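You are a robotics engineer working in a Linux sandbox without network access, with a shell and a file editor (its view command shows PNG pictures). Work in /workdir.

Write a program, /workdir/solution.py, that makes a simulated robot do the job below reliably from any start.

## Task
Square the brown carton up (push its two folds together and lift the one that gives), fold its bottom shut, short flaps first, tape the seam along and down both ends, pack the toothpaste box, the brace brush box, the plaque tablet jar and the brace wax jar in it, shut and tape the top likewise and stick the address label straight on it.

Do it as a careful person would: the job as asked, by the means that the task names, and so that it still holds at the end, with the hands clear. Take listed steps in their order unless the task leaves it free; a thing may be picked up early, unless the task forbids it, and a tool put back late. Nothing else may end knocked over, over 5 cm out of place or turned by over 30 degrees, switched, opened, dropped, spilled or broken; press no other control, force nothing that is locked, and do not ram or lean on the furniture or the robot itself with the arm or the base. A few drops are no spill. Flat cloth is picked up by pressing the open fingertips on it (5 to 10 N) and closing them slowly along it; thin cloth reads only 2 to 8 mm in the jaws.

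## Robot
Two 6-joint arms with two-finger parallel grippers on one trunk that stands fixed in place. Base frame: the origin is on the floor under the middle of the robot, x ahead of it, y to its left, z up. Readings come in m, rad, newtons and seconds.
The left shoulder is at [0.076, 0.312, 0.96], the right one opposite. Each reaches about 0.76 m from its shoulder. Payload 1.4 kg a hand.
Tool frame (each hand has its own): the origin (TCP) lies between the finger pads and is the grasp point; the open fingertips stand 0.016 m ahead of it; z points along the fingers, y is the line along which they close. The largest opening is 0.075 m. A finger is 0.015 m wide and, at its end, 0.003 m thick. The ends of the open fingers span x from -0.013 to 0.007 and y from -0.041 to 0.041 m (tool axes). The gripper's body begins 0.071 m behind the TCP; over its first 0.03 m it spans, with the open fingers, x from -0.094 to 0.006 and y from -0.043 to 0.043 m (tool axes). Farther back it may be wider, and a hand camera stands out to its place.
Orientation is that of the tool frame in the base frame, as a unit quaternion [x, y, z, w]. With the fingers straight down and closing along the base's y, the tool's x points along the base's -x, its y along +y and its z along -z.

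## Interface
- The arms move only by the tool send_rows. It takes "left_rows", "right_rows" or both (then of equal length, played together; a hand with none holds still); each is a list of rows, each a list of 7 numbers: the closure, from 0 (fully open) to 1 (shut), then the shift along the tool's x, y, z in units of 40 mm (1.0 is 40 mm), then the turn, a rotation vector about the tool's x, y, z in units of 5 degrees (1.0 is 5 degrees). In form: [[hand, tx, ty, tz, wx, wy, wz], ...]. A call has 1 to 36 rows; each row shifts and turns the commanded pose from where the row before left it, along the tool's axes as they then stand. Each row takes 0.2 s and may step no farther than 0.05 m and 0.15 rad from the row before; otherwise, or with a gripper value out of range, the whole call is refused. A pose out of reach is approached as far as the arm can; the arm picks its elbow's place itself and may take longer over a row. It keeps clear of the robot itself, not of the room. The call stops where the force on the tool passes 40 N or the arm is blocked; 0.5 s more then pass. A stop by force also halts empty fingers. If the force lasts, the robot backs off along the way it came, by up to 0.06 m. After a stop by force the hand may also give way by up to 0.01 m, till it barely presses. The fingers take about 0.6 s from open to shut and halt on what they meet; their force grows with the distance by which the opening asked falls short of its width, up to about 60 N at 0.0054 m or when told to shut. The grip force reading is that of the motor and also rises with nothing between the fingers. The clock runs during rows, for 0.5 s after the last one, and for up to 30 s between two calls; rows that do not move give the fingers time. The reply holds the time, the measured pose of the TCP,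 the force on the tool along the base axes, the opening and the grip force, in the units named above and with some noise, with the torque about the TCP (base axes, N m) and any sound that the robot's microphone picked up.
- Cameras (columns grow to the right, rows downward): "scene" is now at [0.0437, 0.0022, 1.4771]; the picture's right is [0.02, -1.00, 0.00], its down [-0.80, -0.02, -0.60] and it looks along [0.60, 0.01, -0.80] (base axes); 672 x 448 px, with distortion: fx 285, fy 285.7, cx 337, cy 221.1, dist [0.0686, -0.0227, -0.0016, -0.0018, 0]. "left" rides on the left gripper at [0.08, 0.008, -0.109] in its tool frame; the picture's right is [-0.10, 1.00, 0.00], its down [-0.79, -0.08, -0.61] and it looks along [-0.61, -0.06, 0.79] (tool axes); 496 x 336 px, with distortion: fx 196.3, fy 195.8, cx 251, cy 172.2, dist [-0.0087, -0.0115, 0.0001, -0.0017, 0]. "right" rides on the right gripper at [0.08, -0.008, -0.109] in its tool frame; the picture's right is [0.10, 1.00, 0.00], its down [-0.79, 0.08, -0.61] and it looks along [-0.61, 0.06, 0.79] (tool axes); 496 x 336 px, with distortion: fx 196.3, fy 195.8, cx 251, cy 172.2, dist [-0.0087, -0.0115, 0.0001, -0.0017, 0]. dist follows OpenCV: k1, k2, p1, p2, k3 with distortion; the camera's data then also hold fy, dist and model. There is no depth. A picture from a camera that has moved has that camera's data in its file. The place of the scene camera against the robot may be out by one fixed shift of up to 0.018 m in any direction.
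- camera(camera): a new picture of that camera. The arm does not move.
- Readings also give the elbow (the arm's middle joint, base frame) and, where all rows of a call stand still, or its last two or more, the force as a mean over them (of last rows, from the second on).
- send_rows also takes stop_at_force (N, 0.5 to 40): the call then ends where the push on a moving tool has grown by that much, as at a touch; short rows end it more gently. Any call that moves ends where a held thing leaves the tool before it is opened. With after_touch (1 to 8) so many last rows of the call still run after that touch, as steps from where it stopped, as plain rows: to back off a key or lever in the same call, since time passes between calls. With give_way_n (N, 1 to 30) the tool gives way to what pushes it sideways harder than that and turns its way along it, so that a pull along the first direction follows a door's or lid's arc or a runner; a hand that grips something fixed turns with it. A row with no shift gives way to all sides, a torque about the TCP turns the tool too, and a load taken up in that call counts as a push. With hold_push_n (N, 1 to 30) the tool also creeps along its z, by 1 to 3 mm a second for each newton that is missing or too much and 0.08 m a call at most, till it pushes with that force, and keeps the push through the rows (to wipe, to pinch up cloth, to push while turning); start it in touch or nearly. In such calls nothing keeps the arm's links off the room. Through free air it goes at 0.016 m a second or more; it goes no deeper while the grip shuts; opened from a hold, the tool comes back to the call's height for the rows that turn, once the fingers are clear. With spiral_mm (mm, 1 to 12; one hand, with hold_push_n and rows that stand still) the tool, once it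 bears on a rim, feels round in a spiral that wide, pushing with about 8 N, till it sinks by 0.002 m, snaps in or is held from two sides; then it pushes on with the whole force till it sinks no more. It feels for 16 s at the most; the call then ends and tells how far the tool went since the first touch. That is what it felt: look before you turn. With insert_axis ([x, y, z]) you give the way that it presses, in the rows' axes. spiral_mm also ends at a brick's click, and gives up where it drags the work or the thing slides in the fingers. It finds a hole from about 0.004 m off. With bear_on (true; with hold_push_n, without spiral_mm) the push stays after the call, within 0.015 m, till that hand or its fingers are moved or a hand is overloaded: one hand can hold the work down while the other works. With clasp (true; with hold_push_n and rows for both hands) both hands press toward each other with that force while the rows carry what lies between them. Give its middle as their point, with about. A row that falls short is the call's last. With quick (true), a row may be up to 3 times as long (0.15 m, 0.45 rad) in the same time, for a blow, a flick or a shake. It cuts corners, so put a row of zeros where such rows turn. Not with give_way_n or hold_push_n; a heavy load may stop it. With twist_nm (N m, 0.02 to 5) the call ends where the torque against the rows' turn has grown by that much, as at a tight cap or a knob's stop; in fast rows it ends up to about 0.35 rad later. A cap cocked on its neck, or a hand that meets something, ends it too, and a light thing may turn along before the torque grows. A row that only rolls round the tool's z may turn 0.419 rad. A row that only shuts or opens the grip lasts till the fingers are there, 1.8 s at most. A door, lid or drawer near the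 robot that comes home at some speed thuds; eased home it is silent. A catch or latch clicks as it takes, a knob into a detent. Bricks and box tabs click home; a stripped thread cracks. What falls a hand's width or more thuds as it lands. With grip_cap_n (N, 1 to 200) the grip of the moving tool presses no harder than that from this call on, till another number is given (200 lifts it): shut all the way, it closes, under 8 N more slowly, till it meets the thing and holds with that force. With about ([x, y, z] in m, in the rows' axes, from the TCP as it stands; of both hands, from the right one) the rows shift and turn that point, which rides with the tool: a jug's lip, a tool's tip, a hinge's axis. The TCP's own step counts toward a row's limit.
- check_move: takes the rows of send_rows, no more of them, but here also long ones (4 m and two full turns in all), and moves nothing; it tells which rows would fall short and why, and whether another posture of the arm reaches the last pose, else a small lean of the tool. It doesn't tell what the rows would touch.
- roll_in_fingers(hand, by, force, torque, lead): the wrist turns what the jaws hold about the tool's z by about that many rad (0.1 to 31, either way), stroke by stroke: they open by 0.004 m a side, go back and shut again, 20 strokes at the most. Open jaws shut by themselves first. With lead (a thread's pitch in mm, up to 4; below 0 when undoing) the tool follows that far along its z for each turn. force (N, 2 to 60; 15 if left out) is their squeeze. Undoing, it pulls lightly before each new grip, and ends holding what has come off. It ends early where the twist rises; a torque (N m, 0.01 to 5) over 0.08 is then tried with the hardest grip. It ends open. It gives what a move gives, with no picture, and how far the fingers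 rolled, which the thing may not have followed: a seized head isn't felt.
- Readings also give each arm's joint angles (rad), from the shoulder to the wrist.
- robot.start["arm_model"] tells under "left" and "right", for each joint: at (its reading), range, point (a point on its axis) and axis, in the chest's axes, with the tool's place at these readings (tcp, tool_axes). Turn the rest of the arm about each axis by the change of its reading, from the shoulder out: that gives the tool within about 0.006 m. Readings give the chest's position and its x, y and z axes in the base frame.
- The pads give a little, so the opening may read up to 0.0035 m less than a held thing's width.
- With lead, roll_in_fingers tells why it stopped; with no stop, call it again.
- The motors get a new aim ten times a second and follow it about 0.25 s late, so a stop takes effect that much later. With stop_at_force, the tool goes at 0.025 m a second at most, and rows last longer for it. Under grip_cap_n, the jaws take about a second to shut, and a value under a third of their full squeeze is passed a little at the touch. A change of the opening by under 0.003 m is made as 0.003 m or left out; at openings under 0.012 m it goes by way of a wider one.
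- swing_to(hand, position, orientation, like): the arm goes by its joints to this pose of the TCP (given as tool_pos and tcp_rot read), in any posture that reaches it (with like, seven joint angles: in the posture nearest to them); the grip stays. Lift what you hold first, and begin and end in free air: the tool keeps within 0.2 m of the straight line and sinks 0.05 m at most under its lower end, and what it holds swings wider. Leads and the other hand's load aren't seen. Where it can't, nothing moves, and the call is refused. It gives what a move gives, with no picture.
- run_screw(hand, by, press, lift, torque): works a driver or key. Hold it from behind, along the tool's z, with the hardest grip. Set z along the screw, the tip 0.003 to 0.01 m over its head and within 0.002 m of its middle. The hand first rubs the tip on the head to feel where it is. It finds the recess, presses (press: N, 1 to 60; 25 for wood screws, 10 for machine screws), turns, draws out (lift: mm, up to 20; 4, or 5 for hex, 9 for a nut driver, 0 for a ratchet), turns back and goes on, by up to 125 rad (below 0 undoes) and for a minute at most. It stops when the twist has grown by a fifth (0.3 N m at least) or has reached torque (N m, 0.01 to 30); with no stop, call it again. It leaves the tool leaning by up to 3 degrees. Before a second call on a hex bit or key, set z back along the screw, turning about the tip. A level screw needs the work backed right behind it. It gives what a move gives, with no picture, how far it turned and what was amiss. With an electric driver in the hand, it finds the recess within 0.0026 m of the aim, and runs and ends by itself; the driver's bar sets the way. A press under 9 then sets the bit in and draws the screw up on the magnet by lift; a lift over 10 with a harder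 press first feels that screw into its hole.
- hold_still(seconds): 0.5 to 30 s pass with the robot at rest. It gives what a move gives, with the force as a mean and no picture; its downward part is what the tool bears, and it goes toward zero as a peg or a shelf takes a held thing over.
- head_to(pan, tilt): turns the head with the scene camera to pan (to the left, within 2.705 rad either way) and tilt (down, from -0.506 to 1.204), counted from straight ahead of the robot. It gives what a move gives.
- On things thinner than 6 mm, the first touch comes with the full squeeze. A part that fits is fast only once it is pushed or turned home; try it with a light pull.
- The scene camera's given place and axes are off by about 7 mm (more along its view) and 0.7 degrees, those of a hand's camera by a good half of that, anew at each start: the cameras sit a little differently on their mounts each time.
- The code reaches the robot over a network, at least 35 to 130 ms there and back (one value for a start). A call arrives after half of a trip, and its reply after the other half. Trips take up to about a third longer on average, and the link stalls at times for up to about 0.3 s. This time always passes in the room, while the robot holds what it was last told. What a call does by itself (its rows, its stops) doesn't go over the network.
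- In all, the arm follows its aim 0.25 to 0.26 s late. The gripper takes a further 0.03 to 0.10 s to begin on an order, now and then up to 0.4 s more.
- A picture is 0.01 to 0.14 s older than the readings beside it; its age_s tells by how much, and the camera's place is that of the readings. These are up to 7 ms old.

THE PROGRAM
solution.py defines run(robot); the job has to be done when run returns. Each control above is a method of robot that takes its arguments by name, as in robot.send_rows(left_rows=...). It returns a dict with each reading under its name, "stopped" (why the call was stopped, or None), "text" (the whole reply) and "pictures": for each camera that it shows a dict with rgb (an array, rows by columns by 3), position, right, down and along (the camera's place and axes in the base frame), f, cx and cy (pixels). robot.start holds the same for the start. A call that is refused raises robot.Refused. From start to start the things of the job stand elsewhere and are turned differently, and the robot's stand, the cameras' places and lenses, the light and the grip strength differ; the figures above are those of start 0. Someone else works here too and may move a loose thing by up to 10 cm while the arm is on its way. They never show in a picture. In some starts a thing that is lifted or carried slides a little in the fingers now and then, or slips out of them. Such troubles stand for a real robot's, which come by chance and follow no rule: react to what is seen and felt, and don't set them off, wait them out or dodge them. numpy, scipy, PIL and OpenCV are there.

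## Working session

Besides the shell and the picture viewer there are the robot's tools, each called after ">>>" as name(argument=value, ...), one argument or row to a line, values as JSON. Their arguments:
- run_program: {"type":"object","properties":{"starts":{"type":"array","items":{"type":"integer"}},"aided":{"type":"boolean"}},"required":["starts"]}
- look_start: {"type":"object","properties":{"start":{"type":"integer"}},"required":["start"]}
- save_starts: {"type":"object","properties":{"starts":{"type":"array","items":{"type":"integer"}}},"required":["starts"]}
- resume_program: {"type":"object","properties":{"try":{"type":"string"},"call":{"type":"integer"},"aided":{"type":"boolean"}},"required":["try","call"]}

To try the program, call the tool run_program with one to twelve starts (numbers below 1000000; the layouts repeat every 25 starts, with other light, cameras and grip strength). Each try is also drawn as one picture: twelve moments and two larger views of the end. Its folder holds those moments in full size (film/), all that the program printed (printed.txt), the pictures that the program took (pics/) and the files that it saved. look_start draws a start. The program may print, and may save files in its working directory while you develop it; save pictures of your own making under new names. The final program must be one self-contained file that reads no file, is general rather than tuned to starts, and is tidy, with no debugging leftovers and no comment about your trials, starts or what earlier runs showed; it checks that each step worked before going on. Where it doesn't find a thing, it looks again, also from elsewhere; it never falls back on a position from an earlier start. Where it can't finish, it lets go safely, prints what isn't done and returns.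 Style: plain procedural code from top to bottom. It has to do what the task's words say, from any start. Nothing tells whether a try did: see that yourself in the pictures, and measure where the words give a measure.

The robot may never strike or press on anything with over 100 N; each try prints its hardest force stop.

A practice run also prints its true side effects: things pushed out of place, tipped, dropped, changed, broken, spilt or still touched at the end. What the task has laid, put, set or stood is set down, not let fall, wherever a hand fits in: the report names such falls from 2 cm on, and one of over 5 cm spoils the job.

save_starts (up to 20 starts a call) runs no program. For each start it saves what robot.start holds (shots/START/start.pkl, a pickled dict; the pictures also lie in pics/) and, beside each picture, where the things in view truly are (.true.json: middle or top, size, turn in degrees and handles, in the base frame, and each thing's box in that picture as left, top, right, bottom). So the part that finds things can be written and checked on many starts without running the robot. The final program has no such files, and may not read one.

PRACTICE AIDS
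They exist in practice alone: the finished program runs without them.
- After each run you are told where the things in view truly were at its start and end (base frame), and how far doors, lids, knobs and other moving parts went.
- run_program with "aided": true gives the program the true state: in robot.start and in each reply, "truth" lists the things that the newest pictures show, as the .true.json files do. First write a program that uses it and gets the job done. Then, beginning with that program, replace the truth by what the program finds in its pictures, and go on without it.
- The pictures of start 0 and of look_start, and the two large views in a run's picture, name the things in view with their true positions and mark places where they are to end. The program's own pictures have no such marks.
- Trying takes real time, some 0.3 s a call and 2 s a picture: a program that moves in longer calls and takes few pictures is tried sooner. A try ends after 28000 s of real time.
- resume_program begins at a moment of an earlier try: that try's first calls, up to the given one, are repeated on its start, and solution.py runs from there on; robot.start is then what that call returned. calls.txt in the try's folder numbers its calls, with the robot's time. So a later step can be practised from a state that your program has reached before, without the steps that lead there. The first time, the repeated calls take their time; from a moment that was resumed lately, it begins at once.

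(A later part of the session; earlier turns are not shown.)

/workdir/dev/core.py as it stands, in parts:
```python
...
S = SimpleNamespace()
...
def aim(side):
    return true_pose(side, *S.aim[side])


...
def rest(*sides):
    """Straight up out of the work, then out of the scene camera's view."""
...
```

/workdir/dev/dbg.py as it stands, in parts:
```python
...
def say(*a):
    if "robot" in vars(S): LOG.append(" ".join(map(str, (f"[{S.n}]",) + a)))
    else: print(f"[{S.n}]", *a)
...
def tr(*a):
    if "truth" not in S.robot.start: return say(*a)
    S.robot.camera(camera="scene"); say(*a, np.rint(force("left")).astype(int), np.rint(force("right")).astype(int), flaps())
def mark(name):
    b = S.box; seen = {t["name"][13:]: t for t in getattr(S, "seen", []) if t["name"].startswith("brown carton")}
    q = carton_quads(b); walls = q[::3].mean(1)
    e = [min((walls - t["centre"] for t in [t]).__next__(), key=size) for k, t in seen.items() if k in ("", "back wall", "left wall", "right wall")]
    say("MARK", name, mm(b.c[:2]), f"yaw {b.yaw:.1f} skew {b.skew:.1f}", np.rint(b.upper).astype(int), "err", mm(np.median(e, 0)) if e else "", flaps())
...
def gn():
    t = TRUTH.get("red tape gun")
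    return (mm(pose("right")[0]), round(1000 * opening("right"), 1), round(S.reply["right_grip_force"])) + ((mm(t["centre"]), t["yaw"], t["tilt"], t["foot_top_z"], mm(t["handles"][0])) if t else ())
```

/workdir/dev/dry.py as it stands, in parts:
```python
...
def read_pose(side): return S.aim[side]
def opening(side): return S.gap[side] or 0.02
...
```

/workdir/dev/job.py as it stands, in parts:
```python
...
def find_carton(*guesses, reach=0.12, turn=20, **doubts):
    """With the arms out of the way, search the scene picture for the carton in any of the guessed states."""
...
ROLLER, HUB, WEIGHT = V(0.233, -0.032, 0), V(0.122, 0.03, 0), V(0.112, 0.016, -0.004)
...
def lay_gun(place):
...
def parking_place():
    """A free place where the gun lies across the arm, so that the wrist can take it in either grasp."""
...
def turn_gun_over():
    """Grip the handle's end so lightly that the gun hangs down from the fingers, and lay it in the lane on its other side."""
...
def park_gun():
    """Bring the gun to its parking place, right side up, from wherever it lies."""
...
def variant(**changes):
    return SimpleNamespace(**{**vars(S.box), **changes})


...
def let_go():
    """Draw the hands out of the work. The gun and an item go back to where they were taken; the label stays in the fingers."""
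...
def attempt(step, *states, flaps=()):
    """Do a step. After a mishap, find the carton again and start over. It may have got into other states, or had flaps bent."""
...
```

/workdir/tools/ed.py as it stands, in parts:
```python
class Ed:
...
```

```bash
cd /workdir && sed -n 901,1277p dev/job.py
```

```text
    find_carton(variant(upper=np.full(4, 90.0)), reach=0.04, flaps=1)
    seam = np.array([on_top(v, u) for v in (-0.008, 0.008) for u in np.linspace(-0.09, 0.09, 19)]); say("  seam", coloured(S.view, "orange", seam).mean())
    require(down and coloured(S.view, "orange", seam).mean() > 0.9, "the tape does not hold")


# ---------------------------------------------------------------- turning the carton over

def bring_round(c, yaw):
    """Turn and slide the shut carton by two corners of its top."""
    for _ in range(4):
        box = S.box
        if size(box.c - c) < 0.015 and abs(box.yaw - yaw) < 5:
            return
        height = on_top(0, 0)[2] - TABLE
        drag(box, c, yaw, {"left": (0.045, 0.075, height), "right": (-0.045, -0.075, height)}, {"left": lean(-45, 30), "right": lean(40, 30)}, 3)
        find_carton(box, reach=0.06, turn=30, flaps=1)
    raise Trouble("the carton does not slide round")


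def tumble():
    """Clasp the upturned carton by its ends, off its middle, so that it swings onto its far side when lifted."""
    if S.box.lying:
        return
    bring_round(S.bench.c, 0)
    box = S.box
    G, offset, start = rz(box.yaw), 0.042, 0.116

    def clasp(*stages):
        return {side: [at(side, within(box, v, -s * (LENGTH / 2 + BOARD + clear), height),
                          G @ rot(Y, roll) @ lean(72 * s, 83, 90 * s), s * force * G[:, 1], 0)
                       for v, height, clear, force, roll in stages] for side, s in MIRROR.items()}

    swing(**clasp((-offset, 0.2, 0.05, 0, 0)))
    go(**clasp((-offset, start + 0.03, 0.03, 0, 0), (-offset, start, 0.02, 0, 0)), step=0.02)
    go(**clasp((-offset, start, -0.003, 0, 0), (-offset, start, 0, 7, 0)), step=0.004); tr("clasp", *[mm(relative(box, tips(s))) for s in SIDES])
    for stage in ((0.015 - offset, start + 0.025, 0, 7, 0), (0.025 - offset, 0.175, 0, 7, 10), (0.015 - offset, 0.185, 0, 7, 25), (-offset, 0.18, 0, 7, 30), (-offset, 0.14, 0, 7, 20), (-offset, 0.0715 + offset, 0, 7, 10)):
        go(**clasp(stage), step=0.006, turn=3); tr("tumble", *[mm(relative(box, tips(s))) for s in SIDES])
    go(**clasp((-offset, 0.0715 + offset, 0, 0, 10), (-offset, 0.0715 + offset, 0.025, 0, 10)), step=0.006)
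    go(**clasp((-offset, 0.2, 0.06, 0, 0)))
    box = find_carton(carton(within(box, 0.01 - offset, 0, 0), box.yaw, 180 - box.skew, lower=90, lying=True), box, reach=0.08, skew=1)
    require(box.lying, "the carton did not swing over")


# ---------------------------------------------------------------- packing

def article(name, colour, sides, off_middle, dip, place, hand):
    """A thing to pack: how far off its middle it is gripped and how its free end dips, where the fingertips let go and how they point."""
    return SimpleNamespace(name=name, colour=colour, sides=V(*sides), off_middle=off_middle, dip=dip, place=place, hand=hand)


# The boxes lie across the carton and the jars stand near its middle, where the short flaps swing clear of them.
ITEMS = (article("toothpaste box", "blue", (0.125, 0.036, 0.03), 0.038, 8, (-0.035, -0.016, 0.040), (0, 0)),
         article("brace brush box", "green", (0.09, 0.045, 0.022), 0.032, 22, (-0.037, -0.062, 0.046), (0, 16)),
         article("plaque tablet jar", "purple", (0.038, 0.038, 0.04), 0, 0, (0.013, 0.033, 0.042), (-90, 0)),
         article("brace wax jar", "orange", (0.042, 0.042, 0.032), 0, 0, (-0.038, 0.036, 0.038), (0, 0)))
SQUARE = np.array([(-0.5, -0.5), (0.5, -0.5), (0.5, 0.5), (-0.5, 0.5)])
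DISC = np.array([(cos(a) / 2, sin(a) / 2) for a in range(0, 360, 20)])


def postures(item):
    """How an item may rest: its sides, its outline, the outline of its top's coloured part, and its yaw."""
    length, width, height = item.sides
    if item.off_middle:
        return ([(item.sides, SQUARE, SQUARE * (1, 0.58) + (0, 0.21), yaw) for yaw in range(0, 360, 3)]
                + [(V(length, height, width), SQUARE, SQUARE, yaw) for yaw in range(0, 180, 3)])
    return [(item.sides, DISC, DISC, None)] + [(V(height, width, width), SQUARE, SQUARE, yaw) for yaw in range(0, 180, 10)]


def match_item(view, item, middle, sides, foot, top, yaw):
    """Colour on the item's top counts for a place, colour around its silhouette against it, print on its white strip for it."""
    half, height, G = int(sides[0] / 2 / CELL) + 14, 0.004 + sides[2], rz(yaw or 0)
    mask, origin = colour_map(view, item.colour, height, middle, half * CELL + 0.025)
    rim, face = (points * sides[:2] @ G[:2, :2].T for points in (foot, top))
    silhouette = np.r_[rim, rim + (view.p[:2] - middle - rim) * sides[2] / (view.p[2] - TABLE)]
    template = np.full((2 * half + 1,) * 2, -1, np.float32)
    for points, value in ((silhouette, 0), (rim, -1), (face, 1)):
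        cv2.fillConvexPoly(template, cv2.convexHull(np.rint(16 * (points / CELL + half)).astype(np.int32)), value, shift=4)
    _, score, _, cell = cv2.minMaxLoc(cv2.matchTemplate(morphed(mask, cv2.MORPH_CLOSE, 0.006).astype(np.float32), template, cv2.TM_CCORR))
    c = on_table(origin + (V(*cell) + half) * CELL)
    score = score / (template > 0).sum() - 0.1 * (sides is not item.sides)
    if top is not foot:
        strip = c + height * Z + np.linspace(V(-0.45, -0.29, 0), V(0.45, -0.29, 0), 60) * sides @ G.T
        score += min(sample(view, strip).mean(1).std(), 0.2) - 0.1
    return SimpleNamespace(c=c, yaw=yaw, sides=sides, score=score)


def see_item(view, item, near, reach):
    """The item, if it is to be seen outside the carton near this place."""
    mask, origin = colour_map(view, item.colour, item.sides[2], near, reach + item.sides[0])
    mask = morphed(morphed(mask, cv2.MORPH_CLOSE, 0.006), cv2.MORPH_OPEN, 0.007)
    stats, middles = cv2.connectedComponentsWithStats(morphed(mask, cv2.MORPH_CLOSE, 0.022))[2:]
    found = []
    for area, middle in zip(stats[1:, 4] * CELL ** 2 / item.sides[:2].prod(), middles[1:] * CELL + origin):
        point = on_table(middle, 0.03)
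        free = outside(point, S.box) > 0.012 and not hidden(view.p, point[None], carton_quads(S.box))[0]
        if free and 0.25 < area < 3.5 and size(middle - near[:2]) < reach and middle[0] < S.tray.c[0] + 0.22:
            found += [match_item(view, item, middle, *posture) for posture in postures(item)]
    return max((match for match in found if match.score > 0.45), key=lambda match: match.score, default=None)


def eased(side, point, R, axis=None):
    """R, tilted away from the robot about an axis as little as lets the wrist reach the point."""
    if axis is None:
        axis = rz(heading(point - V(0.06, -0.3 * MIRROR[side], 0))) @ Y
    return max((rot(axis, -tilt) @ R for tilt in range(0, 46, 3)), key=lambda Q: min(room(side, point - TIP * Q[:, 2], Q), 6))


BITE, OVER = 0.0105, 0.215


def approach(item, lying):
    """The azimuth of the hand that takes an item with most room to the carton and in the wrist."""
    def merit(azimuth):
        ends = lying.c + np.array([V(-0.12, 0, 0), V(0.1, 0, 0), V(0, 0.05, 0), V(0, -0.05, 0)]) @ rz(azimuth).T
        wrist = room("left", lying.c + 0.04 * Z, lean(azimuth, 0))
        return min(outside(ends, S.box).min(), 0.02) + 0.002 * min(wrist, 10) - 0.00005 * abs(wrap(azimuth + 90 * bool(item.off_middle)))

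    return max(range(-90, 91, 30) if lying.yaw is None else (lying.yaw, lying.yaw + 180), key=merit)


def locate(item):
    """Look for the item outside the carton: in the scene picture or else from over the tray, then from right above it."""
    rest()
    near = see_item(look("scene"), item, S.tray.c - 0.05 * Y, 0.3)
    if not near:
        swing(left=facing(S.tray.c - 0.08 * X, lean(-20, 15), 0.36), wait=1)
        near = see_item(look("left"), item, S.tray.c - 0.05 * Y, 0.3)
    for _ in range(4):
        if near:
            swing(left=facing(near.c + near.sides[2] * Z, eased("left", near.c + 0.1 * Z, lean(approach(item, near), 0)), 0.21), wait=1)
            before, near = near, see_item(look("left"), item, near.c, 0.15)
            if near and size(near.c - before.c) < 0.03:
                return near


def pick(item, lying):
    """Take the item by its upper edge, a box near one end, and lift it above the flaps."""; say("  item", mm(lying.c), lying.yaw, round(lying.score, 2), mm(lying.sides))
    azimuth, (_, width, height) = approach(item, lying), lying.sides
    lying.bite = BITE if item.off_middle or lying.yaw is None else width / 2 + 0.004
    point = lying.c - (item.off_middle + 0.0015) * rz(azimuth)[:, 0] + (0.004 + height - lying.bite) * Z

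    def over(lift):
        return at("left", point + lift * Z, eased("left", point + lift * Z, lean(azimuth, item.dip)))

    go(left=(*over(0.05)[:2], min(width + 0.028, JAWS)), step=0.03)
    go(left=[over(0.025), over(0)], step=0.01); tr("at", mm(tips("left") - point))
    grip("left", 0, cap=15, wait=8, thing="item")
    S.way_back = [over(TABLE + OVER - point[2]), over(0.03), over(0)]
    require(abs(opening("left") - width + 0.002) < 0.006, f"the {item.name} was missed"); tr("held", mm(opening("left")))
    go(left=over(0.02), step=0.008)
    go(left=[over(lift) for lift in np.linspace(0.06, TABLE + OVER - point[2], 4)], step=0.02)


def overhang(view, item, lying):
    """How much farther than intended the held box reaches out from the fingertips toward the camera."""
    reach, bottom = np.arange(0.05, 0, -0.001), lying.sides[2] - lying.bite
    points = np.stack(np.broadcast_arrays(reach[:, None], np.linspace(-0.01, 0.01, 7), bottom), -1)
    seen = coloured(view, item.colour, tips("left") + points @ (pose("left")[1] @ rot(Y, item.dip)).T)
    return reach[(seen.mean(1) > 0.3).argmax()] - (item.sides[0] / 2 - item.off_middle - 0.0015)


def put_in(item, lying):
    """Carry the held item over the flaps, lower it as deep as the hand goes and let it go."""
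    def way(height, shift=0.0):
        point, (azimuth, roll) = within(S.box, item.place[0] + shift, item.place[1], height), item.hand
        return at("left", point, eased("left", point, lean(S.box.yaw + azimuth, 0) @ rot(X, roll * min(1, (OVER - height) / 0.06))))

    halfway = between(aim("left"), way(OVER), 0.5, TIP * Z)
    go(left=[(halfway[0] + 0.005 * Z, halfway[1]), way(OVER)], step=0.025, turn=5, wait=1)
    view = look("left")
    require(glance("left", view), "the carton has moved")
    shift = np.clip(overhang(view, item, lying), -0.015, 0.008) if item.off_middle else 0; say("  shift", mm(shift))
    heights = np.linspace(OVER, item.place[2], 7)
    go(left=[way(height, shift) for height in heights], step=0.01, turn=4); tr("low", mm(relative(S.box, tips("left"))), mm(opening("left")))
    require(opening("left") > lying.sides[1] - 0.008, f"the {item.name} has slipped out")
    grip("left", opening("left") + 0.012)
    go(left=[way(height, shift) for height in heights[::-1]], step=0.02)


def packed(item):
    """Look down into the carton for the item's colour."""
    point = within(S.box, -0.01, 0.035, OVER + 0.015)
    swing(left=at("left", point, eased("left", point, lean(S.box.yaw - 90, 0)), gap=JAWS), wait=2)
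    floor = np.array([within(S.box, v, u, 0.035) for v in np.arange(-0.066, 0.067, 0.003) for u in np.arange(-0.096, 0.097, 0.003)])
    area = coloured(look("left"), item.colour, floor).sum() * 0.003 ** 2; say("  area", round(area / item.sides[:2].prod(), 2))
    return area > 0.2 * item.sides[:2].prod()


def pack(item):
    lying = locate(item)
    if lying:
        pick(item, lying)
        put_in(item, lying)
    require(packed(item), f"the {item.name} is not in the carton")


# ---------------------------------------------------------------- the label

LABEL, PINCH = V(0.102, 0.066), 0.036


def see_label(view, height, near, reach, yaw=0):
    """The place and yaw at which the label's outline has most white inside it and least around it."""
    mask, origin = colour_map(view, "white", height, near, reach + 48 * CELL)
    mask = cv2.GaussianBlur(morphed(mask, cv2.MORPH_CLOSE, 0.008).astype(np.float32), (0, 0), 1.2)
    grid, found = np.stack(np.meshgrid(*[np.arange(-48, 49) * CELL] * 2), -1), []
    for turn in np.arange(yaw - 40, yaw + 40, 1.0):
        beyond = (abs(grid @ rz(turn)[:2, :2]) - LABEL / 2).max(-1)
        inside = np.clip(0.5 - beyond / CELL, 0, 1)
        around = (1 - inside) * (beyond < 0.008)
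        _, score, _, cell = cv2.minMaxLoc(cv2.matchTemplate(mask, (inside / inside.sum() - around / around.sum()).astype(np.float32), cv2.TM_CCORR))
        found.append(SimpleNamespace(c=on_table(origin + (V(*cell) + 48) * CELL), yaw=turn, score=score))
    return max((label for label in found if label.score > 0.45), key=lambda label: label.score, default=None)


def pinch_at(point, yaw, pitch, gap=None, offset=np.zeros(3), twist=0):
    """Jaws across the label's end, which points along yaw and down by pitch, and sits in them with an offset and twist."""
    A = rz(yaw) @ rot(Y, pitch) @ rz(-twist)
    return at("right", point - A @ offset, A @ lean(-35, 90, 90), gap=gap)


def take_label():
    """Raise the end of the label that stands out of the feeder on the lower finger, pinch it there and lift it off."""
    near = S.feeder.c - 0.03 * X
    for _ in range(4):
        swing(right=facing(near + 0.075 * Z, lean(-20, 10), 0.2), wait=1)
        label = see_label(look("right"), 0.075, near, 0.14)
        if not label:
            rest()
            near = (see_label(look("scene"), 0.075, S.feeder.c, 0.2) or SimpleNamespace(c=near)).c
        elif size(label.c - near) > 0.03:
            near = label.c
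        else:
            break
    require(label, "the label is not to be seen on its feeder"); say("  label", mm(label.c), round(label.yaw, 1))

    def end(x, y, z, pitch, gap=None):
        return pinch_at(label.c + rz(label.yaw) @ V(x - PINCH, y, 0.075 + z), label.yaw, pitch, gap)

    swing(right=end(-0.03, 0.01, 0.05, 48, 0.05), wait=1)
    label = see_label(look("right"), 0.075, label.c, 0.015, label.yaw); say("  closer", label and (mm(label.c), label.yaw, round(label.score, 2)))
    require(label, "the label has moved")
    go(right=[end(-0.015, 0.005, 0.008, 48), end(0.002, 0, -0.002, 48)], step=0.01); tr("under", mm(tips("right") - label.c))
    go(right=[end(0.006, 0, 0.002, 48, 0.041), end(0.01, 0, 0.006, 48, 0.032)], step=0.003, wait=2); tr("touch", mm(tips("right") - label.c), mm(TRUTH.get("address label", {}).get("centre", 0)))
    go(right=[end(0.009, 0, 0.014, 48, 0.025), end(0.008, 0, 0.022, 48, 0.015)], step=0.004)
    grip("right", 0, cap=20, thing="label"); tr("pinched", opening("right"), mm(tips("right") - label.c), mm(TRUTH.get("address label", {}).get("centre", 0)))
    go(right=[end(-0.005, 0, 0.045, 55), end(-0.02, 0, 0.12, 55)], step=0.006)


def seen_from(view, point, A):
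    """The view in a frame in which the plane through a point with the axes A is the table top, and the point its origin."""
    return SimpleNamespace(**{**vars(view), "p": (view.p - point) @ A + TABLE * Z, "R": A.T @ view.R})


def stick_label():
    """Land the label's free end on the near flap and lower the rest. The left hand pins it while the right one pulls off."""
    def arc(angle, pitch, lift=-0.003, beyond=0.0, ahead=0.0):
        point = on_top(-0.03, ahead + LABEL[0] / 2 - (length + beyond) * cos(angle), (length + beyond) * sin(angle) + lift)
        return pinch_at(point, S.box.yaw + 90, pitch, offset=offset, twist=twist)

    def dab(u, height=0.0, down=0.0):
        return at("left", on_top(-0.03, u, height), along_seam(40), -down * Z, 0.03)

    if not S.held["right"]:
        take_label()
    length, offset, twist = LABEL[0] / 2 + PINCH, np.zeros(3), 0
    swing(left=facing(on_top(0, 0.05), along_seam(20), 0.28), wait=1)
    require(glance("left"), "the carton has moved")
    go(left=facing(on_top(-0.03, 0.09, 0.07), along_seam(20), 0.25))
    swing(right=arc(65, 62, 0.025, ahead=0.06), wait=3)
    A = rz(S.box.yaw + 90) @ rot(Y, 66)
    label = see_label(seen_from(look("left"), tips("right") + PINCH * A[:, 0], A), 0, np.zeros(3), 0.03)
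    S.held["right"] = label and "label"
    require(label, "the label is not in the fingers"); say("  in hand", mm(label.c), round(label.yaw, 1))
    length, offset, twist = length + label.c[0], (label.c[1] - (PINCH + label.c[0]) * sin(label.yaw)) * Y, label.yaw
    go(right=arc(65, 62, 0.02), step=0.012)
    go(right=[arc(65, 62, 0.012), arc(62, 60), arc(50, 55), arc(35, 50), arc(20, 45), arc(10, 42)], step=0.005); tr("laid", *lab())
    swing(left=dab(0.03, 0.05))
    go(left=[dab(0.012, 0.015), dab(0.008, -0.001), dab(0.008, 0, 11)], step=0.005); tr("pinned", *lab())
    grip("right", 0.015)
    go(right=arc(6, 42, 0, 0.038), step=0.005); tr("pulled", *lab())
    go(right=arc(25, 50, 0, 0.06), step=0.01)
    rest("right")
    go(left=[dab(0.008, 0, 4), dab(0.008, 0.012)], step=0.006)
    for u in (-0.04, -0.014, 0.038):
        go(left=[dab(u, 0.012), dab(u, -0.001), dab(u, 0, 5), dab(u, 0.012)], step=0.006)
    rest()


def check_label():
    swing(left=facing(on_top(0, 0.04), along_seam(15), 0.27), wait=1)
    view = look("left")
    require(glance("left", view), "the carton has moved")
    label = see_label(view, on_top(0, 0)[2] - TABLE, on_top(-0.03, 0), 0.05, S.box.yaw + 90); say("  on top", label and (mm(relative(S.box, label.c)), round(label.yaw - S.box.yaw - 90, 1)))
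    require(label and abs(label.yaw - S.box.yaw - 90) < 8, "the label does not lie straight on the carton")
    rest()


# ---------------------------------------------------------------- the job

def let_go():
    """Draw the hands out of the work. The gun and an item go back to where they were taken; the label stays in the fingers."""
    for side in SIDES:
        (p, R), thing = pose(side), S.held[side]
        with suppress(Trouble):
            if thing == "gun" and opening(side) > 0.015:
                go(right=(p + 0.08 * Z, R), step=0.02)
                if held_gun()[1][2, 2] < 0.8:
                    go(right=aside(), step=0.03)
                lay_gun(S.gun)
            elif thing == "item" and opening(side) > 0.015:
                go(left=[(V(p[0], p[1], max(p[2], TABLE + OVER + TIP)), R)] * (p[2] > TABLE + 0.1 or outside(p, S.box) == 0) + S.way_back[:-1], step=0.025)
                go(left=S.way_back[-1], step=0.008)
        with suppress(Trouble):
            S.pivot[side] = TIP * Z
            if S.held[side] not in (None, "label"):
                grip(side, min(opening(side) + 0.025, JAWS))
            p, R = pose(side)
            if size(p - REST[side][0]) > 0.03:
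                go(**{side: (p - 0.05 * R[:, 2], R)}, step=0.02)
        with suppress(Trouble):
            rest(side)


def attempt(step, *states, flaps=()):
    """Do a step. After a mishap, find the carton again and start over. It may have got into other states, or had flaps bent."""
    for tries_left in (3, 2, 1, 0):
        try:
            return step()
        except Trouble as trouble:
            pass; say("MISHAP", trouble, frames(trouble)); tr("then")
            if not tries_left:
                raise
        let_go()
        with suppress(Trouble):
            if find_carton(S.box, *[variant(**state) for state in states]).skew < 165:
                recheck(S.box, *flaps, flaps=8, skew=4); mark("again")


def shut_and_tape():
    attempt(fold_short_flaps, {"upper": V(0, 88, 0, 88)}, flaps=(LEFT, RIGHT)); mark("short")
    attempt(turn_carton, {"yaw": 35}, {"yaw": S.bench.yaw}); mark("turn")
    attempt(fold_near_flap, flaps=(NEAR,)); mark("near")
    attempt(fold_far_flap, flaps=(FAR,)); mark("far")
    attempt(tape, {"upper": V(50, 90, 50, 90)}, {"upper": V(90, 90, 90, 90)}); mark("tape")


def run(robot):
    begin(robot)
    undone = ["squaring the carton up", "shutting and taping its bottom", "packing it", "shutting and taping its top", "labelling it"]
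    try:
        rest()
        S.robot.head_to(pan=0.0, tilt=1.05)
        attempt(calibrate)
        attempt(survey)
        plan(); mark("cal")
        attempt(square_up, *[{"skew": skew} for skew in (178, 150, 125, 100)]); mark("square")
        undone.pop(0)
        attempt(stand_up, {"lying": False, "c": S.stand, "yaw": 10}); mark("stand")
        shut_and_tape()
        undone.pop(0)
        attempt(park_gun)
        attempt(tumble, {"lying": True, "lower": 90, "upper": np.zeros(4)}); S.round = 1; mark("tumble")
        attempt(stand_up, {"lying": False, "c": S.stand, "yaw": 10}); mark("stand")
        for item in ITEMS:
            attempt(lambda: pack(item)); mark(item.name)
        undone.pop(0)
        attempt(lambda: recheck(S.box)); mark("filled")
        shut_and_tape()
        attempt(put_gun_back); mark("gun")
        undone.pop(0)
        attempt(stick_label); tr("label", *lab())
        attempt(check_label)
        print("The carton is packed, taped and labelled.")
    except Trouble as trouble:
        let_go()
        print(f"Stopped because {trouble}. Not done: {', '.join(undone)}."); say("GAVE UP", trouble)
```

```bash
cd /workdir && cat tools/mk2.py tools/ed.py && cat dev/e2.py && ls dev && grep -n "left the tool" -r runs/09[5-9]*/log.txt | head -20
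```

```text
import sys,glob,base64,zlib,os,pickle,re
# mk2.py exp.py [run call [start]]
os.chdir('/workdir')
src=open('dev/core.py').read()+(open('dev/job.py').read() if os.path.exists('dev/job.py') else '')
src=src.replace('\ndef run(robot):','\ndef final_run(robot):')
blob=None
if len(sys.argv)>2:
    d=sorted(glob.glob(f'runs/{int(sys.argv[2]):03d}_'+(f'start{sys.argv[4]}' if len(sys.argv)>4 else '*')))[0]
    blob=base64.b64encode(zlib.compress(pickle.load(open(d+'/snap.pkl','rb'))[int(sys.argv[3])])); print('resume',d,sys.argv[3])
src+='BLOB = %r\n'%blob+open('dev/dbg.py').read()+open(sys.argv[1]).read()
compile(src,'s','exec'); open('solution.py','w').write(src)
class Ed:
    def __init__(s,p): s.p='/workdir/dev/'+p+'.py'; s.s=open(s.p).read()
    def __call__(s,a,b,n=1):
        assert s.s.count(a)==n,(a,s.s.count(a)); s.s=s.s.replace(a,b); s.save()
    def span(s,a,b,new):
        i=s.s.index(a); j=s.s.index(b,i); s.s=s.s[:i]+new+s.s[j:]; s.save()
    def save(s): open(s.p,'w').write(s.s)
def main():
    final_run(S.robot)
aik.py
balls.py
cloud.py
coll.py
core.py
dbg.py
dry.py
e1.py
e2.py
e3.py
e4.py
eg.py
geom.py
job.py
kin.py
lib0.py
o.py
off.py
ov.py
probe1.pkl
sph.py
starts.py
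steps.py
vis0.py
vis1.py
runs/095_start5/log.txt:118:[242] !! stopped in row 7 (right hand): the held thing left the tool; the commanded pose is now the measured one heard: thud / stopped in row 7 (right hand): the held thing left the tool; the commanded pose is now the measured one
runs/095_start5/log.txt:119:[242] MISHAP a move was cut short (stopped in row 7 (right hand): the held thing left the tool; the commanded pose is now the measured one) tape:1297 lay_gun:822 swing:312
runs/095_start6/log.txt:113:[255] !! stopped in row 5 (left hand): the held thing left the tool; the commanded pose is now the measured one stopped in row 5 (left hand): the held thing left the tool; the commanded pose is now the measured one
runs/095_start6/log.txt:223:[448] !! stopped in row 3 (right hand): the held thing left the tool; the commanded pose is now the measured one stopped in row 3 (right hand): the held thing left the tool; the commanded pose is now the measured one
runs/095_start6/log.txt:238:[470] !! stopped in row 8 (right hand): the held thing left the tool; the commanded pose is now the measured one stopped in row 8 (right hand): the held thing left the tool; the commanded pose is now the measured one
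runs/098_start11/log.txt:158:[257] !! stopped in row 5 (left hand): the held thing left the tool; the commanded pose is now the measured one stopped in row 5 (left hand): the held thing left the tool; the commanded pose is now the measured one
runs/098_start8/log.txt:323:[493] !! stopped in row 5 (right hand): the held thing left the tool; the commanded pose is now the measured one stopped in row 5 (right hand): the held thing left the tool; the commanded pose is now the measured one
runs/098_start8/log.txt:324:[493] MISHAP a move was cut short (stopped in row 5 (right hand): the held thing left the tool; the commanded pose is now the measured one) tape:1311 take_gun:812
```

```bash
cd /workdir && cat tools/sum.py; sed -n 235,246p runs/095_start5/calls.txt | cut -c1-200; grep -n "left the tool" -B3 -A12 runs/095_start5/log.txt | cut -c1-260 | head -60
```

```text
# sum.py run [start] [-v] : compact summary of logs
import sys,glob,re
v='-v' in sys.argv; a=[x for x in sys.argv[1:] if x[0]!='-']
for d in sorted(glob.glob(f'/workdir/runs/{int(a[0]):03d}_start'+(a[1] if len(a)>1 else '*')),key=lambda p:int(p.split('start')[-1])):
    print('==',d.split('/')[-1]); marks=[]
    try: L=open(d+'/log.txt').read().split('\n')
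    except Exception as e: print('no log'); continue
    for l in L:
        if v:
            if 'sight' not in l and 'bend' not in l and '  scene' not in l: print(l[:170])
        elif ' MARK ' in l: m=re.match(r'\[(\d+)\] MARK (\w+)',l); marks.append(m[2]+m[1])
        elif re.search(r'MISHAP|FAILED|GAVE|!!|on top|\] off |\] label ',l) and 'heard: snap' not in l: print(' ',re.sub(r'stopped in (row.*?); the commanded.*?one( stopped.*)?',r'\1',l)[:190])
    if marks: print(' ',' '.join(marks))
235 552.0 s send_rows
236 555.0 s send_rows
237 557.5 s send_rows
238 559.9 s send_rows
239 565.3 s send_rows
240 569.1 s send_rows
241 574.0 s send_rows
242 575.9 s send_rows
243 577.1 s send_rows
244 580.1 s send_rows
245 580.2 s camera
246 582.1 s camera
115-[236] cut 42 [ -5 110 -45] rrrrrrrrrrrrrrrrr
116-[237] cut 32 [ -2 114 -43] rrrrrrrrrrrrrrrrrs
117-[238] off [ -4 141 -47] rrrrrrrrrrrrrrrrrs
118:[242] !! stopped in row 7 (right hand): the held thing left the tool; the commanded pose is now the measured one heard: thud / stopped in row 7 (right hand): the held thing left the tool; the commanded pose is now the measured one
119:[242] MISHAP a move was cut short (stopped in row 7 (right hand): the held thing left the tool; the commanded pose is now the measured one) tape:1297 lay_gun:822 swing:312
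120-[242] then
121-[245]   scene ['-12/34', '-16/19', '-13/20', '-16/17', '-23/13', '-9/36', '-12/21', '-16/17', '-15/19', '-23/13', '-15/33', '-20/15', '-19/16', '-23/12', '-20/15'] 0.40
122-[246]   scene ['-4/42', '-25/16', '-24/21', '-5/40', '-28/15'] 0.38
123-[248]   sight left 26/0.35/53 [0 0 0] [-0. -0. -0.] [0 0]
124-[250]   sight right 24/0.32/52 [0 1 0] [-0.1 -0.  -0. ] [0 0]
125-[251] MARK again [465  18] yaw 54.7 skew 91.6 [64 94 62 88] err  
126-[255] MISHAP the tape gun is not to be seen tape:1290 take_gun:803
127-[255] then
128-[256]   scene ['-3/43', '-21/20', '-17/16', '-25/12', '-16/17', '-7/36', '-13/21', '-18/17', '-23/14', '-14/18', '-13/33', '-19/15', '-28/7', '-20/14', '-20/14'] 0.39
129-[257]   scene ['-3/44', '-25/21', '-25/19', '-6/41', '-27/17'] 0.41
130-[259]   sight left 23/0.35/51 [0 0 0] [-0. -0.  0.] [0 0]
131-[261]   sight right 33/0.49/78 [ 0  1 -1] [-0.1  0.   0. ] [0 0]
```

```bash
cd /workdir && cat dev/dbg.py && python3 - <<'E'
import sys; sys.path.insert(0,'tools')
from ed import Ed
e=Ed('core')
e('''                if emptied:
                    S.held[emptied[2]] = None''','''                if emptied and opening(emptied[2]) < 0.015:
                    S.held[emptied[2]] = None''')
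E
cat > dev/eg.py <<'E'
def main():
    S.parking = parking_place(); S.aim["right"] = read_pose("right")
    say("opening", opening("right"), S.held)
    if opening("right") > 0.015:
        S.held["right"] = "gun"; S.pivot["right"] = S.grasp[1].T @ (ROLLER - S.grasp[0])
        lay_gun(S.parking)
    else:
        S.held["right"] = None
        let_go()
    S.taped = True
    find_carton(variant(upper=np.full(4, 90.0)), reach=0.04, flaps=1); tr("start", *gn())
    park_gun(); tr("parked", *gn()); mark("parked")
    turn_gun_over(); rest(); tr("flipped", *gn()); mark("flipped")
    attempt(park_gun); tr("parked", *gn()); mark("parked")
E
python3 tools/mk2.py dev/eg.py 95 242 5
```

```text
# ================================================================ development harness
import pickle, base64, zlib, time, copy
np.set_printoptions(precision=3, suppress=True, linewidth=200)
SNAP = {}; TRUTH = {}; PICS = []; MASKS = []
def snapshot():
    d = {k: v for k, v in vars(S).items() if k not in ("robot", "view", "seen")}
    d["reply"] = {k: v for k, v in S.reply.items() if k.startswith(("left", "right", "text"))}
    return pickle.dumps(d)
class Counted:
    def __init__(s, r): s._r = r; s.Refused = r.Refused; s.start = r.start
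    def __getattr__(s, k):
        f = getattr(s._r, k)
        def g(**kw):
            SNAP[S.n] = snapshot(); S.n += 1
            r = f(**kw)
            if r.get("truth"):
                S.seen = r["truth"]
                for t in r["truth"]: TRUTH[t["name"]] = t
            if k == "camera":
                P = dict(r["pictures"][kw["camera"]]); P["rgb"] = cv2.imencode(".png", P["rgb"])[1]
                PICS.append(dict(n=S.n, name=kw["camera"], P=P, truth=r.get("truth"), S=SNAP[S.n - 1]))
            if k == "send_rows":
                odd = [l for l in r["text"].split("\n") if l and not l.startswith(("left_", "right_", "chest", "head", "t:", "left joints", "right joints", "heard: rip", "heard: snap", "truth", "stops so far"))]
                if r["stopped"] or odd: say("!!", r["stopped"] or "", " / ".join(odd)[:300])
            return r
        return g
def mm(v): return np.rint(1000 * np.asarray(v)).astype(int)
def force(side): return V(*S.reply[side + "_contact_force"])
LOG = []
def say(*a):
    if "robot" in vars(S): LOG.append(" ".join(map(str, (f"[{S.n}]",) + a)))
    else: print(f"[{S.n}]", *a)
def flaps():
    tr = {t["name"][13:]: t for t in getattr(S, "seen", []) if t["name"].startswith("brown carton")}
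    out = " ".join(f"{''.join(w[0] for w in k.split()).upper()}={t['now']:.0f}" for k, t in sorted(tr.items()) if "now" in t and abs(t["now"]) >= 1.5 and k not in ("back wall", "right wall") and not ("bottom" in k and t["now"] > 89.4 and getattr(S, "round", 0) == 1))
    if "" in tr: out += f" |{mm(tr['']['centre'])} {tr['']['yaw']:.0f} {tr['']['tilt']}"
    return out
def tr(*a):
    if "truth" not in S.robot.start: return say(*a)
    S.robot.camera(camera="scene"); say(*a, np.rint(force("left")).astype(int), np.rint(force("right")).astype(int), flaps())
def mark(name):
    b = S.box; seen = {t["name"][13:]: t for t in getattr(S, "seen", []) if t["name"].startswith("brown carton")}
    q = carton_quads(b); walls = q[::3].mean(1)
    e = [min((walls - t["centre"] for t in [t]).__next__(), key=size) for k, t in seen.items() if k in ("", "back wall", "left wall", "right wall")]
    say("MARK", name, mm(b.c[:2]), f"yaw {b.yaw:.1f} skew {b.skew:.1f}", np.rint(b.upper).astype(int), "err", mm(np.median(e, 0)) if e else "", flaps())
_sight = sight
def sight(view, shape, brown=True):
    r = _sight(view, shape, brown)
    if view.name != "scene": say(f"  sight {view.name} {r.score:.0f}/{r.share:.2f}/{r.count}", mm(r.z[:3]), np.round(r.z[3:6], 1), mm(r.z[6:8] - S.x[N:N + 2]))
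    return r
def run(robot):
    if BLOB:
        for k, v in pickle.loads(zlib.decompress(base64.b64decode(BLOB))).items(): setattr(S, k, v)
        S.reply = getattr(S, "reply", robot.start)
        if isinstance(S.heard, str): S.heard = []
    else: begin(robot)
    S.n = getattr(S, "n", 0); S.robot = Counted(robot)
    try: main()
    except Exception as e:
        import traceback; say("FAILED", repr(e), [f"{f.name}:{f.lineno}" for f in traceback.extract_tb(e.__traceback__)][1:]); print(LOG[-1][:400])
    finally:
        open("log.txt", "w").write("\n".join(LOG) + "\n")
        SNAP[S.n] = snapshot(); pickle.dump(SNAP, open("snap.pkl", "wb")); pickle.dump(PICS, open("pics.pkl", "wb"))
def peek(side):
    """true minus calibrated reading of the tips, by the hand camera"""
    v = look(side); b = S.box; prior = np.diag(np.r_[[0.006] * 3, [2] * 3, [1e-4] * 2, 0.01, 2, [25] * 4] ** 2)
    t = {k["name"][13:]: k for k in S.seen if k["name"].startswith("brown carton")}
    r = fit(v, shape_of(b), np.zeros(14), prior); d = r.z[:3] + np.cross(np.radians(r.z[3:6]), tips(side) - v.p)
    say("  peek", side, f"{r.share:.2f}/{r.count}", mm(rz(b.yaw).T @ d), np.round(r.z[3:6], 1), np.rint(r.z[9:]))
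def show_tape():
    b = S.box; h = on_top(0, 0)[2] - TABLE
    swing(left=facing(within(b, 0, 0.1, h - 0.01), lean(b.yaw - 90 - 25, 40, -30), 0.2), wait=1); look("left"); rest()
    swing(right=facing(within(b, 0, -0.1, h - 0.01), lean(b.yaw + 90 - 60, 40, -30), 0.2), wait=1); look("right"); rest()
def where():
    h = "".join(w[0] for w in S.heard)
    return mm(relative(S.box, held_gun()[0] - on_top(0, 0) + S.box.c)), h
def lab():
    t = TRUTH.get("address label")
    return (mm(relative(S.box, V(*t["centre"]))), round(wrap(t["yaw"] - S.box.yaw, 180)), t["tilt"], t["foot_top_z"]) if t else ()
def frames(e):
    import traceback
    return " ".join(f"{f.name}:{f.lineno}" for f in traceback.extract_tb(e.__traceback__) if f.name not in ("attempt", "require", "play", "travel", "go", "<lambda>"))
def gn():
    t = TRUTH.get("red tape gun")
    return (mm(pose("right")[0]), round(1000 * opening("right"), 1), round(S.reply["right_grip_force"])) + ((mm(t["centre"]), t["yaw"], t["tilt"], t["foot_top_z"], mm(t["handles"][0])) if t else ())
resume runs/095_start5 242
```

>>> resume_program(
  try="runs/095_start5",
  call=242,
  aided=true,
)

```text
start 5: the program ran to its end; ended at 595 s after 12 calls; force stops 0; side effects: pk gun on the floor; picture: runs/101_start5/film.png
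truly, at the start (base frame, m): brown carton middle [0.494, 0.009, 0.742], turned -80.0 degrees; toothpaste box middle [0.613, 0.25, 0.759], turned -91.0 degrees; brown carton inside top [0.45, 0.001, 0.813], turned -80.0 degrees; brace brush box middle [0.53, 0.252, 0.755], turned -91.0 degrees; plaque tablet jar middle [0.436, 0.294, 0.764], turned -91.0 degrees; brace wax jar middle [0.434, 0.216, 0.76], turned -91.0 degrees; address label middle [0.503, -0.472, 0.815], turned -94.0 degrees; brown carton back bottom flap middle [0.434, -0.144, 0.751], turned to 0.0 degrees (shut 90.0, open 0.0); brown carton front bottom flap middle [0.409, -0.007, 0.742], turned to 0.0 degrees (shut 90.0, open 0.0); brown carton left bottom flap middle [0.407, 0.024, 0.748], turned to 0.0 degrees (shut 90.0, open 0.0); folded teal t-shirt middle [0.494, 0.482, 0.792], turned -90.0 degrees; brown carton back wall middle [0.519, -0.128, 0.751], turned to 178.0 degrees (shut 90.0, open 0.0); folded teal t-shirt middle [0.495, 0.483, 0.771], turned -89.0 degrees; folded teal t-shirt middle [0.499, 0.476, 0.75], turned -91.0 degrees; brown carton left wall middle [0.488, 0.039, 0.748], turned to 2.0 degrees (shut 90.0, open 0.0); red tape gun middle [0.502, -0.303, 0.769], turned -2.0 degrees
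truly, at the end (base frame, m): brown carton middle [0.424, -0.044, 0.861], turned -35.0 degrees; toothpaste box middle [0.613, 0.25, 0.759], turned -91.0 degrees; brown carton inside top [0.465, 0.014, 0.906], turned -35.0 degrees; brace brush box middle [0.53, 0.252, 0.755], turned -91.0 degrees; plaque tablet jar middle [0.436, 0.294, 0.764], turned -91.0 degrees; brace wax jar middle [0.434, 0.216, 0.76], turned -91.0 degrees; address label middle [0.503, -0.472, 0.815], turned -94.0 degrees; brown carton right bottom flap middle [0.523, -0.025, 0.908], turned to 91.0 degrees (shut 90.0, open 0.0); brown carton front bottom flap middle [0.444, -0.015, 0.912], turned to 90.3 degrees (shut 90.0, open 0.0); brown carton right wall middle [0.551, -0.047, 0.861], turned to 87.2 degrees (shut 90.0, open 0.0); brown carton back bottom flap middle [0.492, 0.04, 0.912], turned to 90.4 degrees (shut 90.0, open 0.0); folded teal t-shirt middle [0.494, 0.482, 0.792], turned -90.0 degrees; folded teal t-shirt middle [0.495, 0.483, 0.771], turned -89.0 degrees; brown carton right top flap middle [0.551, -0.047, 0.779], turned to 0.0 degrees (shut 90.0, open 0.0); brown carton left bottom flap middle [0.413, 0.049, 0.907], turned to 91.5 degrees (shut 90.0, open 0.0); label feeder middle [0.535, -0.474, 0.777], turned -94.0 degrees
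truly, parts that move: brown carton back bottom flap turns from 90 (shut) to 0 (open) degrees: 0 at the start, 0 to 90.4 on the way, 90.4 at the end; brown carton front bottom flap turns from 90 (shut) to 0 (open) degrees: 0 at the start, 0 to 90.3 on the way, 90.3 at the end; brown carton left bottom flap turns from 90 (shut) to 0 (open) degrees: 0 at the start, 0 to 91.5 on the way, 91.5 at the end; brown carton back wall turns from 90 (shut) to 0 (open) degrees: 178 at the start, 92.8 to 178 on the way, 92.8 at the end; brown carton left wall turns from 90 (shut) to 0 (open) degrees: 2 at the start, 2 to 87.2 on the way, 87.2 at the end; brown carton front top flap turns from 90 (shut) to 0 (open) degrees: 0.5 at the start, 0.5 to 0.5 on the way, 0.5 at the end; brown carton right wall turns from 90 (shut) to 0 (open) degrees: 87.2 at the start, 87.2 to 87.2 on the way, 87.2 at the end; brown carton right bottom flap turns from 90 (shut) to 0 (open) degrees: 91 at the start, 91 to 91 on the way, 91 at the end
[254] FAILED Trouble('the tape gun is not to be seen') ['main:1929', 'park_gun:960', 'take_gun:844', 'grip_gun:833', 'find_gun:822', 'require:30']
```

```bash
cd /workdir && cat runs/101_start5/log.txt | cut -c1-260; tail -14 runs/101_start5/calls.txt; ls runs/101_start5/pics | head -30
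```

```text
[242] opening 0.0 {'left': None, 'right': None}
[244] !!  right hand out of reach, approached as far as the arm can: row 4 (row 4: joint 4 at its end (1 is at the shoulder); short by 0.016 m and 0.07 rad)
[246]   scene ['0/33', '0/33', '-2/32', '-2/29', '-4/28'] 0.44
[247] start [ 249 -456 1006] 21.8 53 [ 208 -445  987] 141.0 22 [0.899, 1.076] [ 287 -486 1023] [0 0 0] [ 0  1 -3] LBF=92 LW=87 |[424 -44 861] -35 90
[248]   gun scene [ 348 -646] 120 1 1.62
[248]   ways False ['from the far side']
[249] !!  heard: thud, thud
[254] FAILED Trouble('the tape gun is not to be seen') ['main:1929', 'park_gun:960', 'take_gun:844', 'grip_gun:833', 'find_gun:822', 'require:30']
241 574.0 s send_rows
242 579.6 s send_rows
243 581.1 s send_rows
244 582.5 s send_rows
245 586.1 s send_rows
246 586.3 s camera
247 586.9 s camera
248 587.1 s camera
249 589.6 s send_rows
250 589.7 s camera
251 591.9 s send_rows
252 592.0 s camera
253 595.1 s send_rows
254 595.2 s camera
292_scene.json
292_scene.png
293_scene.json
293_scene.png
294_scene.json
294_scene.png
296_right.json
296_right.png
298_scene.json
298_scene.png
300_right.json
300_right.png
```

View /workdir/runs/101_start5/film.png

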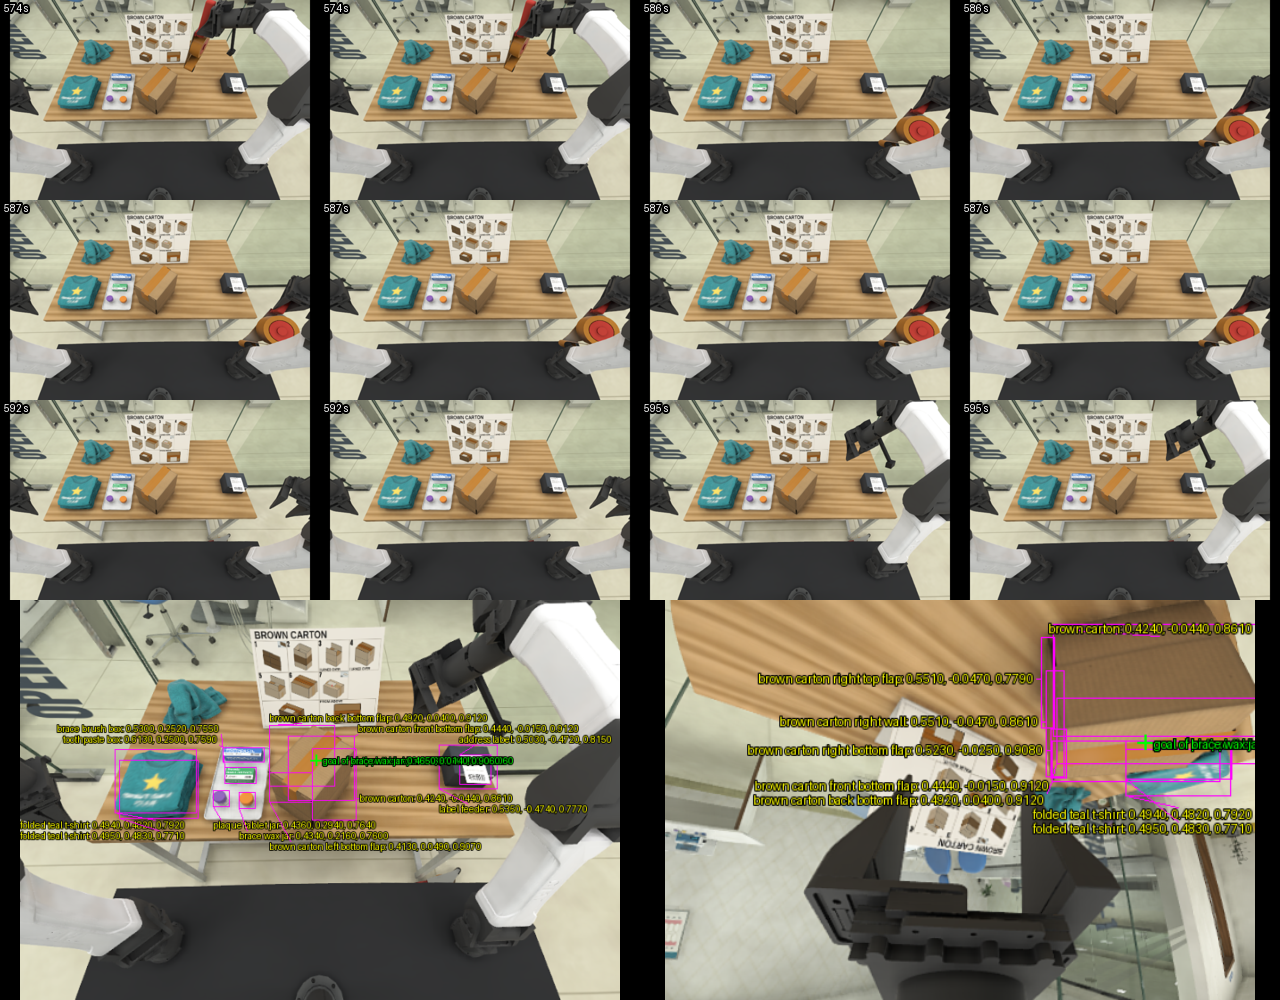

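```bash
cd /workdir && cat > dev/eg.py <<'E'
def main():
    S.reply = S.robot.start
    S.parking = parking_place(); S.aim["right"] = read_pose("right")
    say("opening", opening("right"), S.held)
    if opening("right") > 0.015:
        S.held["right"] = "gun"; S.pivot["right"] = S.grasp[1].T @ (ROLLER - S.grasp[0])
        lay_gun(S.parking)
    else:
        S.held["right"] = None
        let_go()
    S.taped = True
    find_carton(variant(upper=np.full(4, 90.0)), reach=0.04, flaps=1); tr("start", *gn())
    park_gun(); tr("parked", *gn()); mark("parked")
    turn_gun_over(); rest(); tr("flipped", *gn()); mark("flipped")
    attempt(park_gun); tr("parked", *gn()); mark("parked")
E
python3 tools/mk2.py dev/eg.py 95 242 5
```

```text
resume runs/095_start5 242
```

>>> resume_program(
  try="runs/095_start5",
  call=242,
  aided=true,
)

```text
start 5: the program ran to its end; ended at 631 s after 26 calls; force stops 1, the hardest at 43 N; side effects: pk gun is still touched; picture: runs/102_start5/film.png
truly, at the start (base frame, m): brown carton middle [0.494, 0.009, 0.742], turned -80.0 degrees; toothpaste box middle [0.613, 0.25, 0.759], turned -91.0 degrees; brown carton inside top [0.45, 0.001, 0.813], turned -80.0 degrees; brace brush box middle [0.53, 0.252, 0.755], turned -91.0 degrees; plaque tablet jar middle [0.436, 0.294, 0.764], turned -91.0 degrees; brace wax jar middle [0.434, 0.216, 0.76], turned -91.0 degrees; address label middle [0.503, -0.472, 0.815], turned -94.0 degrees; brown carton back bottom flap middle [0.434, -0.144, 0.751], turned to 0.0 degrees (shut 90.0, open 0.0); brown carton front bottom flap middle [0.409, -0.007, 0.742], turned to 0.0 degrees (shut 90.0, open 0.0); brown carton left bottom flap middle [0.407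, 0.024, 0.748], turned to 0.0 degrees (shut 90.0, open 0.0); folded teal t-shirt middle [0.494, 0.482, 0.792], turned -90.0 degrees; brown carton back wall middle [0.519, -0.128, 0.751], turned to 178.0 degrees (shut 90.0, open 0.0); folded teal t-shirt middle [0.495, 0.483, 0.771], turned -89.0 degrees; folded teal t-shirt middle [0.499, 0.476, 0.75], turned -91.0 degrees; brown carton left wall middle [0.488, 0.039, 0.748], turned to 2.0 degrees (shut 90.0, open 0.0); red tape gun middle [0.502, -0.303, 0.769], turned -2.0 degrees
truly, at the end (base frame, m): brown carton middle [0.424, -0.044, 0.861], turned -35.0 degrees; toothpaste box middle [0.613, 0.25, 0.759], turned -91.0 degrees; brown carton inside top [0.465, 0.014, 0.906], turned -35.0 degrees; brace brush box middle [0.53, 0.252, 0.755], turned -91.0 degrees; plaque tablet jar middle [0.436, 0.294, 0.764], turned -91.0 degrees; brace wax jar middle [0.434, 0.216, 0.76], turned -91.0 degrees; address label middle [0.503, -0.472, 0.815], turned -94.0 degrees; red tape gun middle [0.343, -0.164, 0.827], turned 92.0 degrees; brown carton front bottom flap middle [0.444, -0.015, 0.912], turned to 90.3 degrees (shut 90.0, open 0.0); brown carton front top flap middle [0.424, -0.044, 0.775], turned to 0.5 degrees (shut 90.0, open 0.0); brown carton right wall middle [0.551, -0.047, 0.861], turned to 87.2 degrees (shut 90.0, open 0.0); brown carton left bottom flap middle [0.413, 0.049, 0.907], turned to 91.5 degrees (shut 90.0, open 0.0); brown carton back bottom flap middle [0.492, 0.04, 0.912], turned to 90.4 degrees (shut 90.0, open 0.0); brown carton left wall middle [0.385, 0.072, 0.861], turned to 87.2 degrees (shut 90.0, open 0.0); folded teal t-shirt middle [0.494, 0.482, 0.792], turned -90.0 degrees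; folded teal t-shirt middle [0.495, 0.483, 0.771], turned -89.0 degrees
truly, parts that move: brown carton back bottom flap turns from 90 (shut) to 0 (open) degrees: 0 at the start, 0 to 90.4 on the way, 90.4 at the end; brown carton front bottom flap turns from 90 (shut) to 0 (open) degrees: 0 at the start, 0 to 90.3 on the way, 90.3 at the end; brown carton left bottom flap turns from 90 (shut) to 0 (open) degrees: 0 at the start, 0 to 91.5 on the way, 91.5 at the end; brown carton back wall turns from 90 (shut) to 0 (open) degrees: 178 at the start, 178 to 178 on the way, 178 at the end; brown carton left wall turns from 90 (shut) to 0 (open) degrees: 2 at the start, 2 to 87.2 on the way, 87.2 at the end; brown carton front top flap turns from 90 (shut) to 0 (open) degrees: 0.5 at the start, 0.5 to 0.5 on the way, 0.5 at the end; brown carton right wall turns from 90 (shut) to 0 (open) degrees: 87.2 at the start, 87.2 to 87.2 on the way, 87.2 at the end; brown carton right bottom flap turns from 90 (shut) to 0 (open) degrees: 91 at the start, 91 to 91 on the way, 91 at the end
[268] FAILED Trouble('a move was cut short (stopped in row 35 (right hand): the force on the tool passed its limit at 43 N (the readings are from after the stop); the commanded pose is now the measured one)') ['main:1931', 'turn_gun_over:939', 'go:302', 'travel:293', 'play:274']
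```

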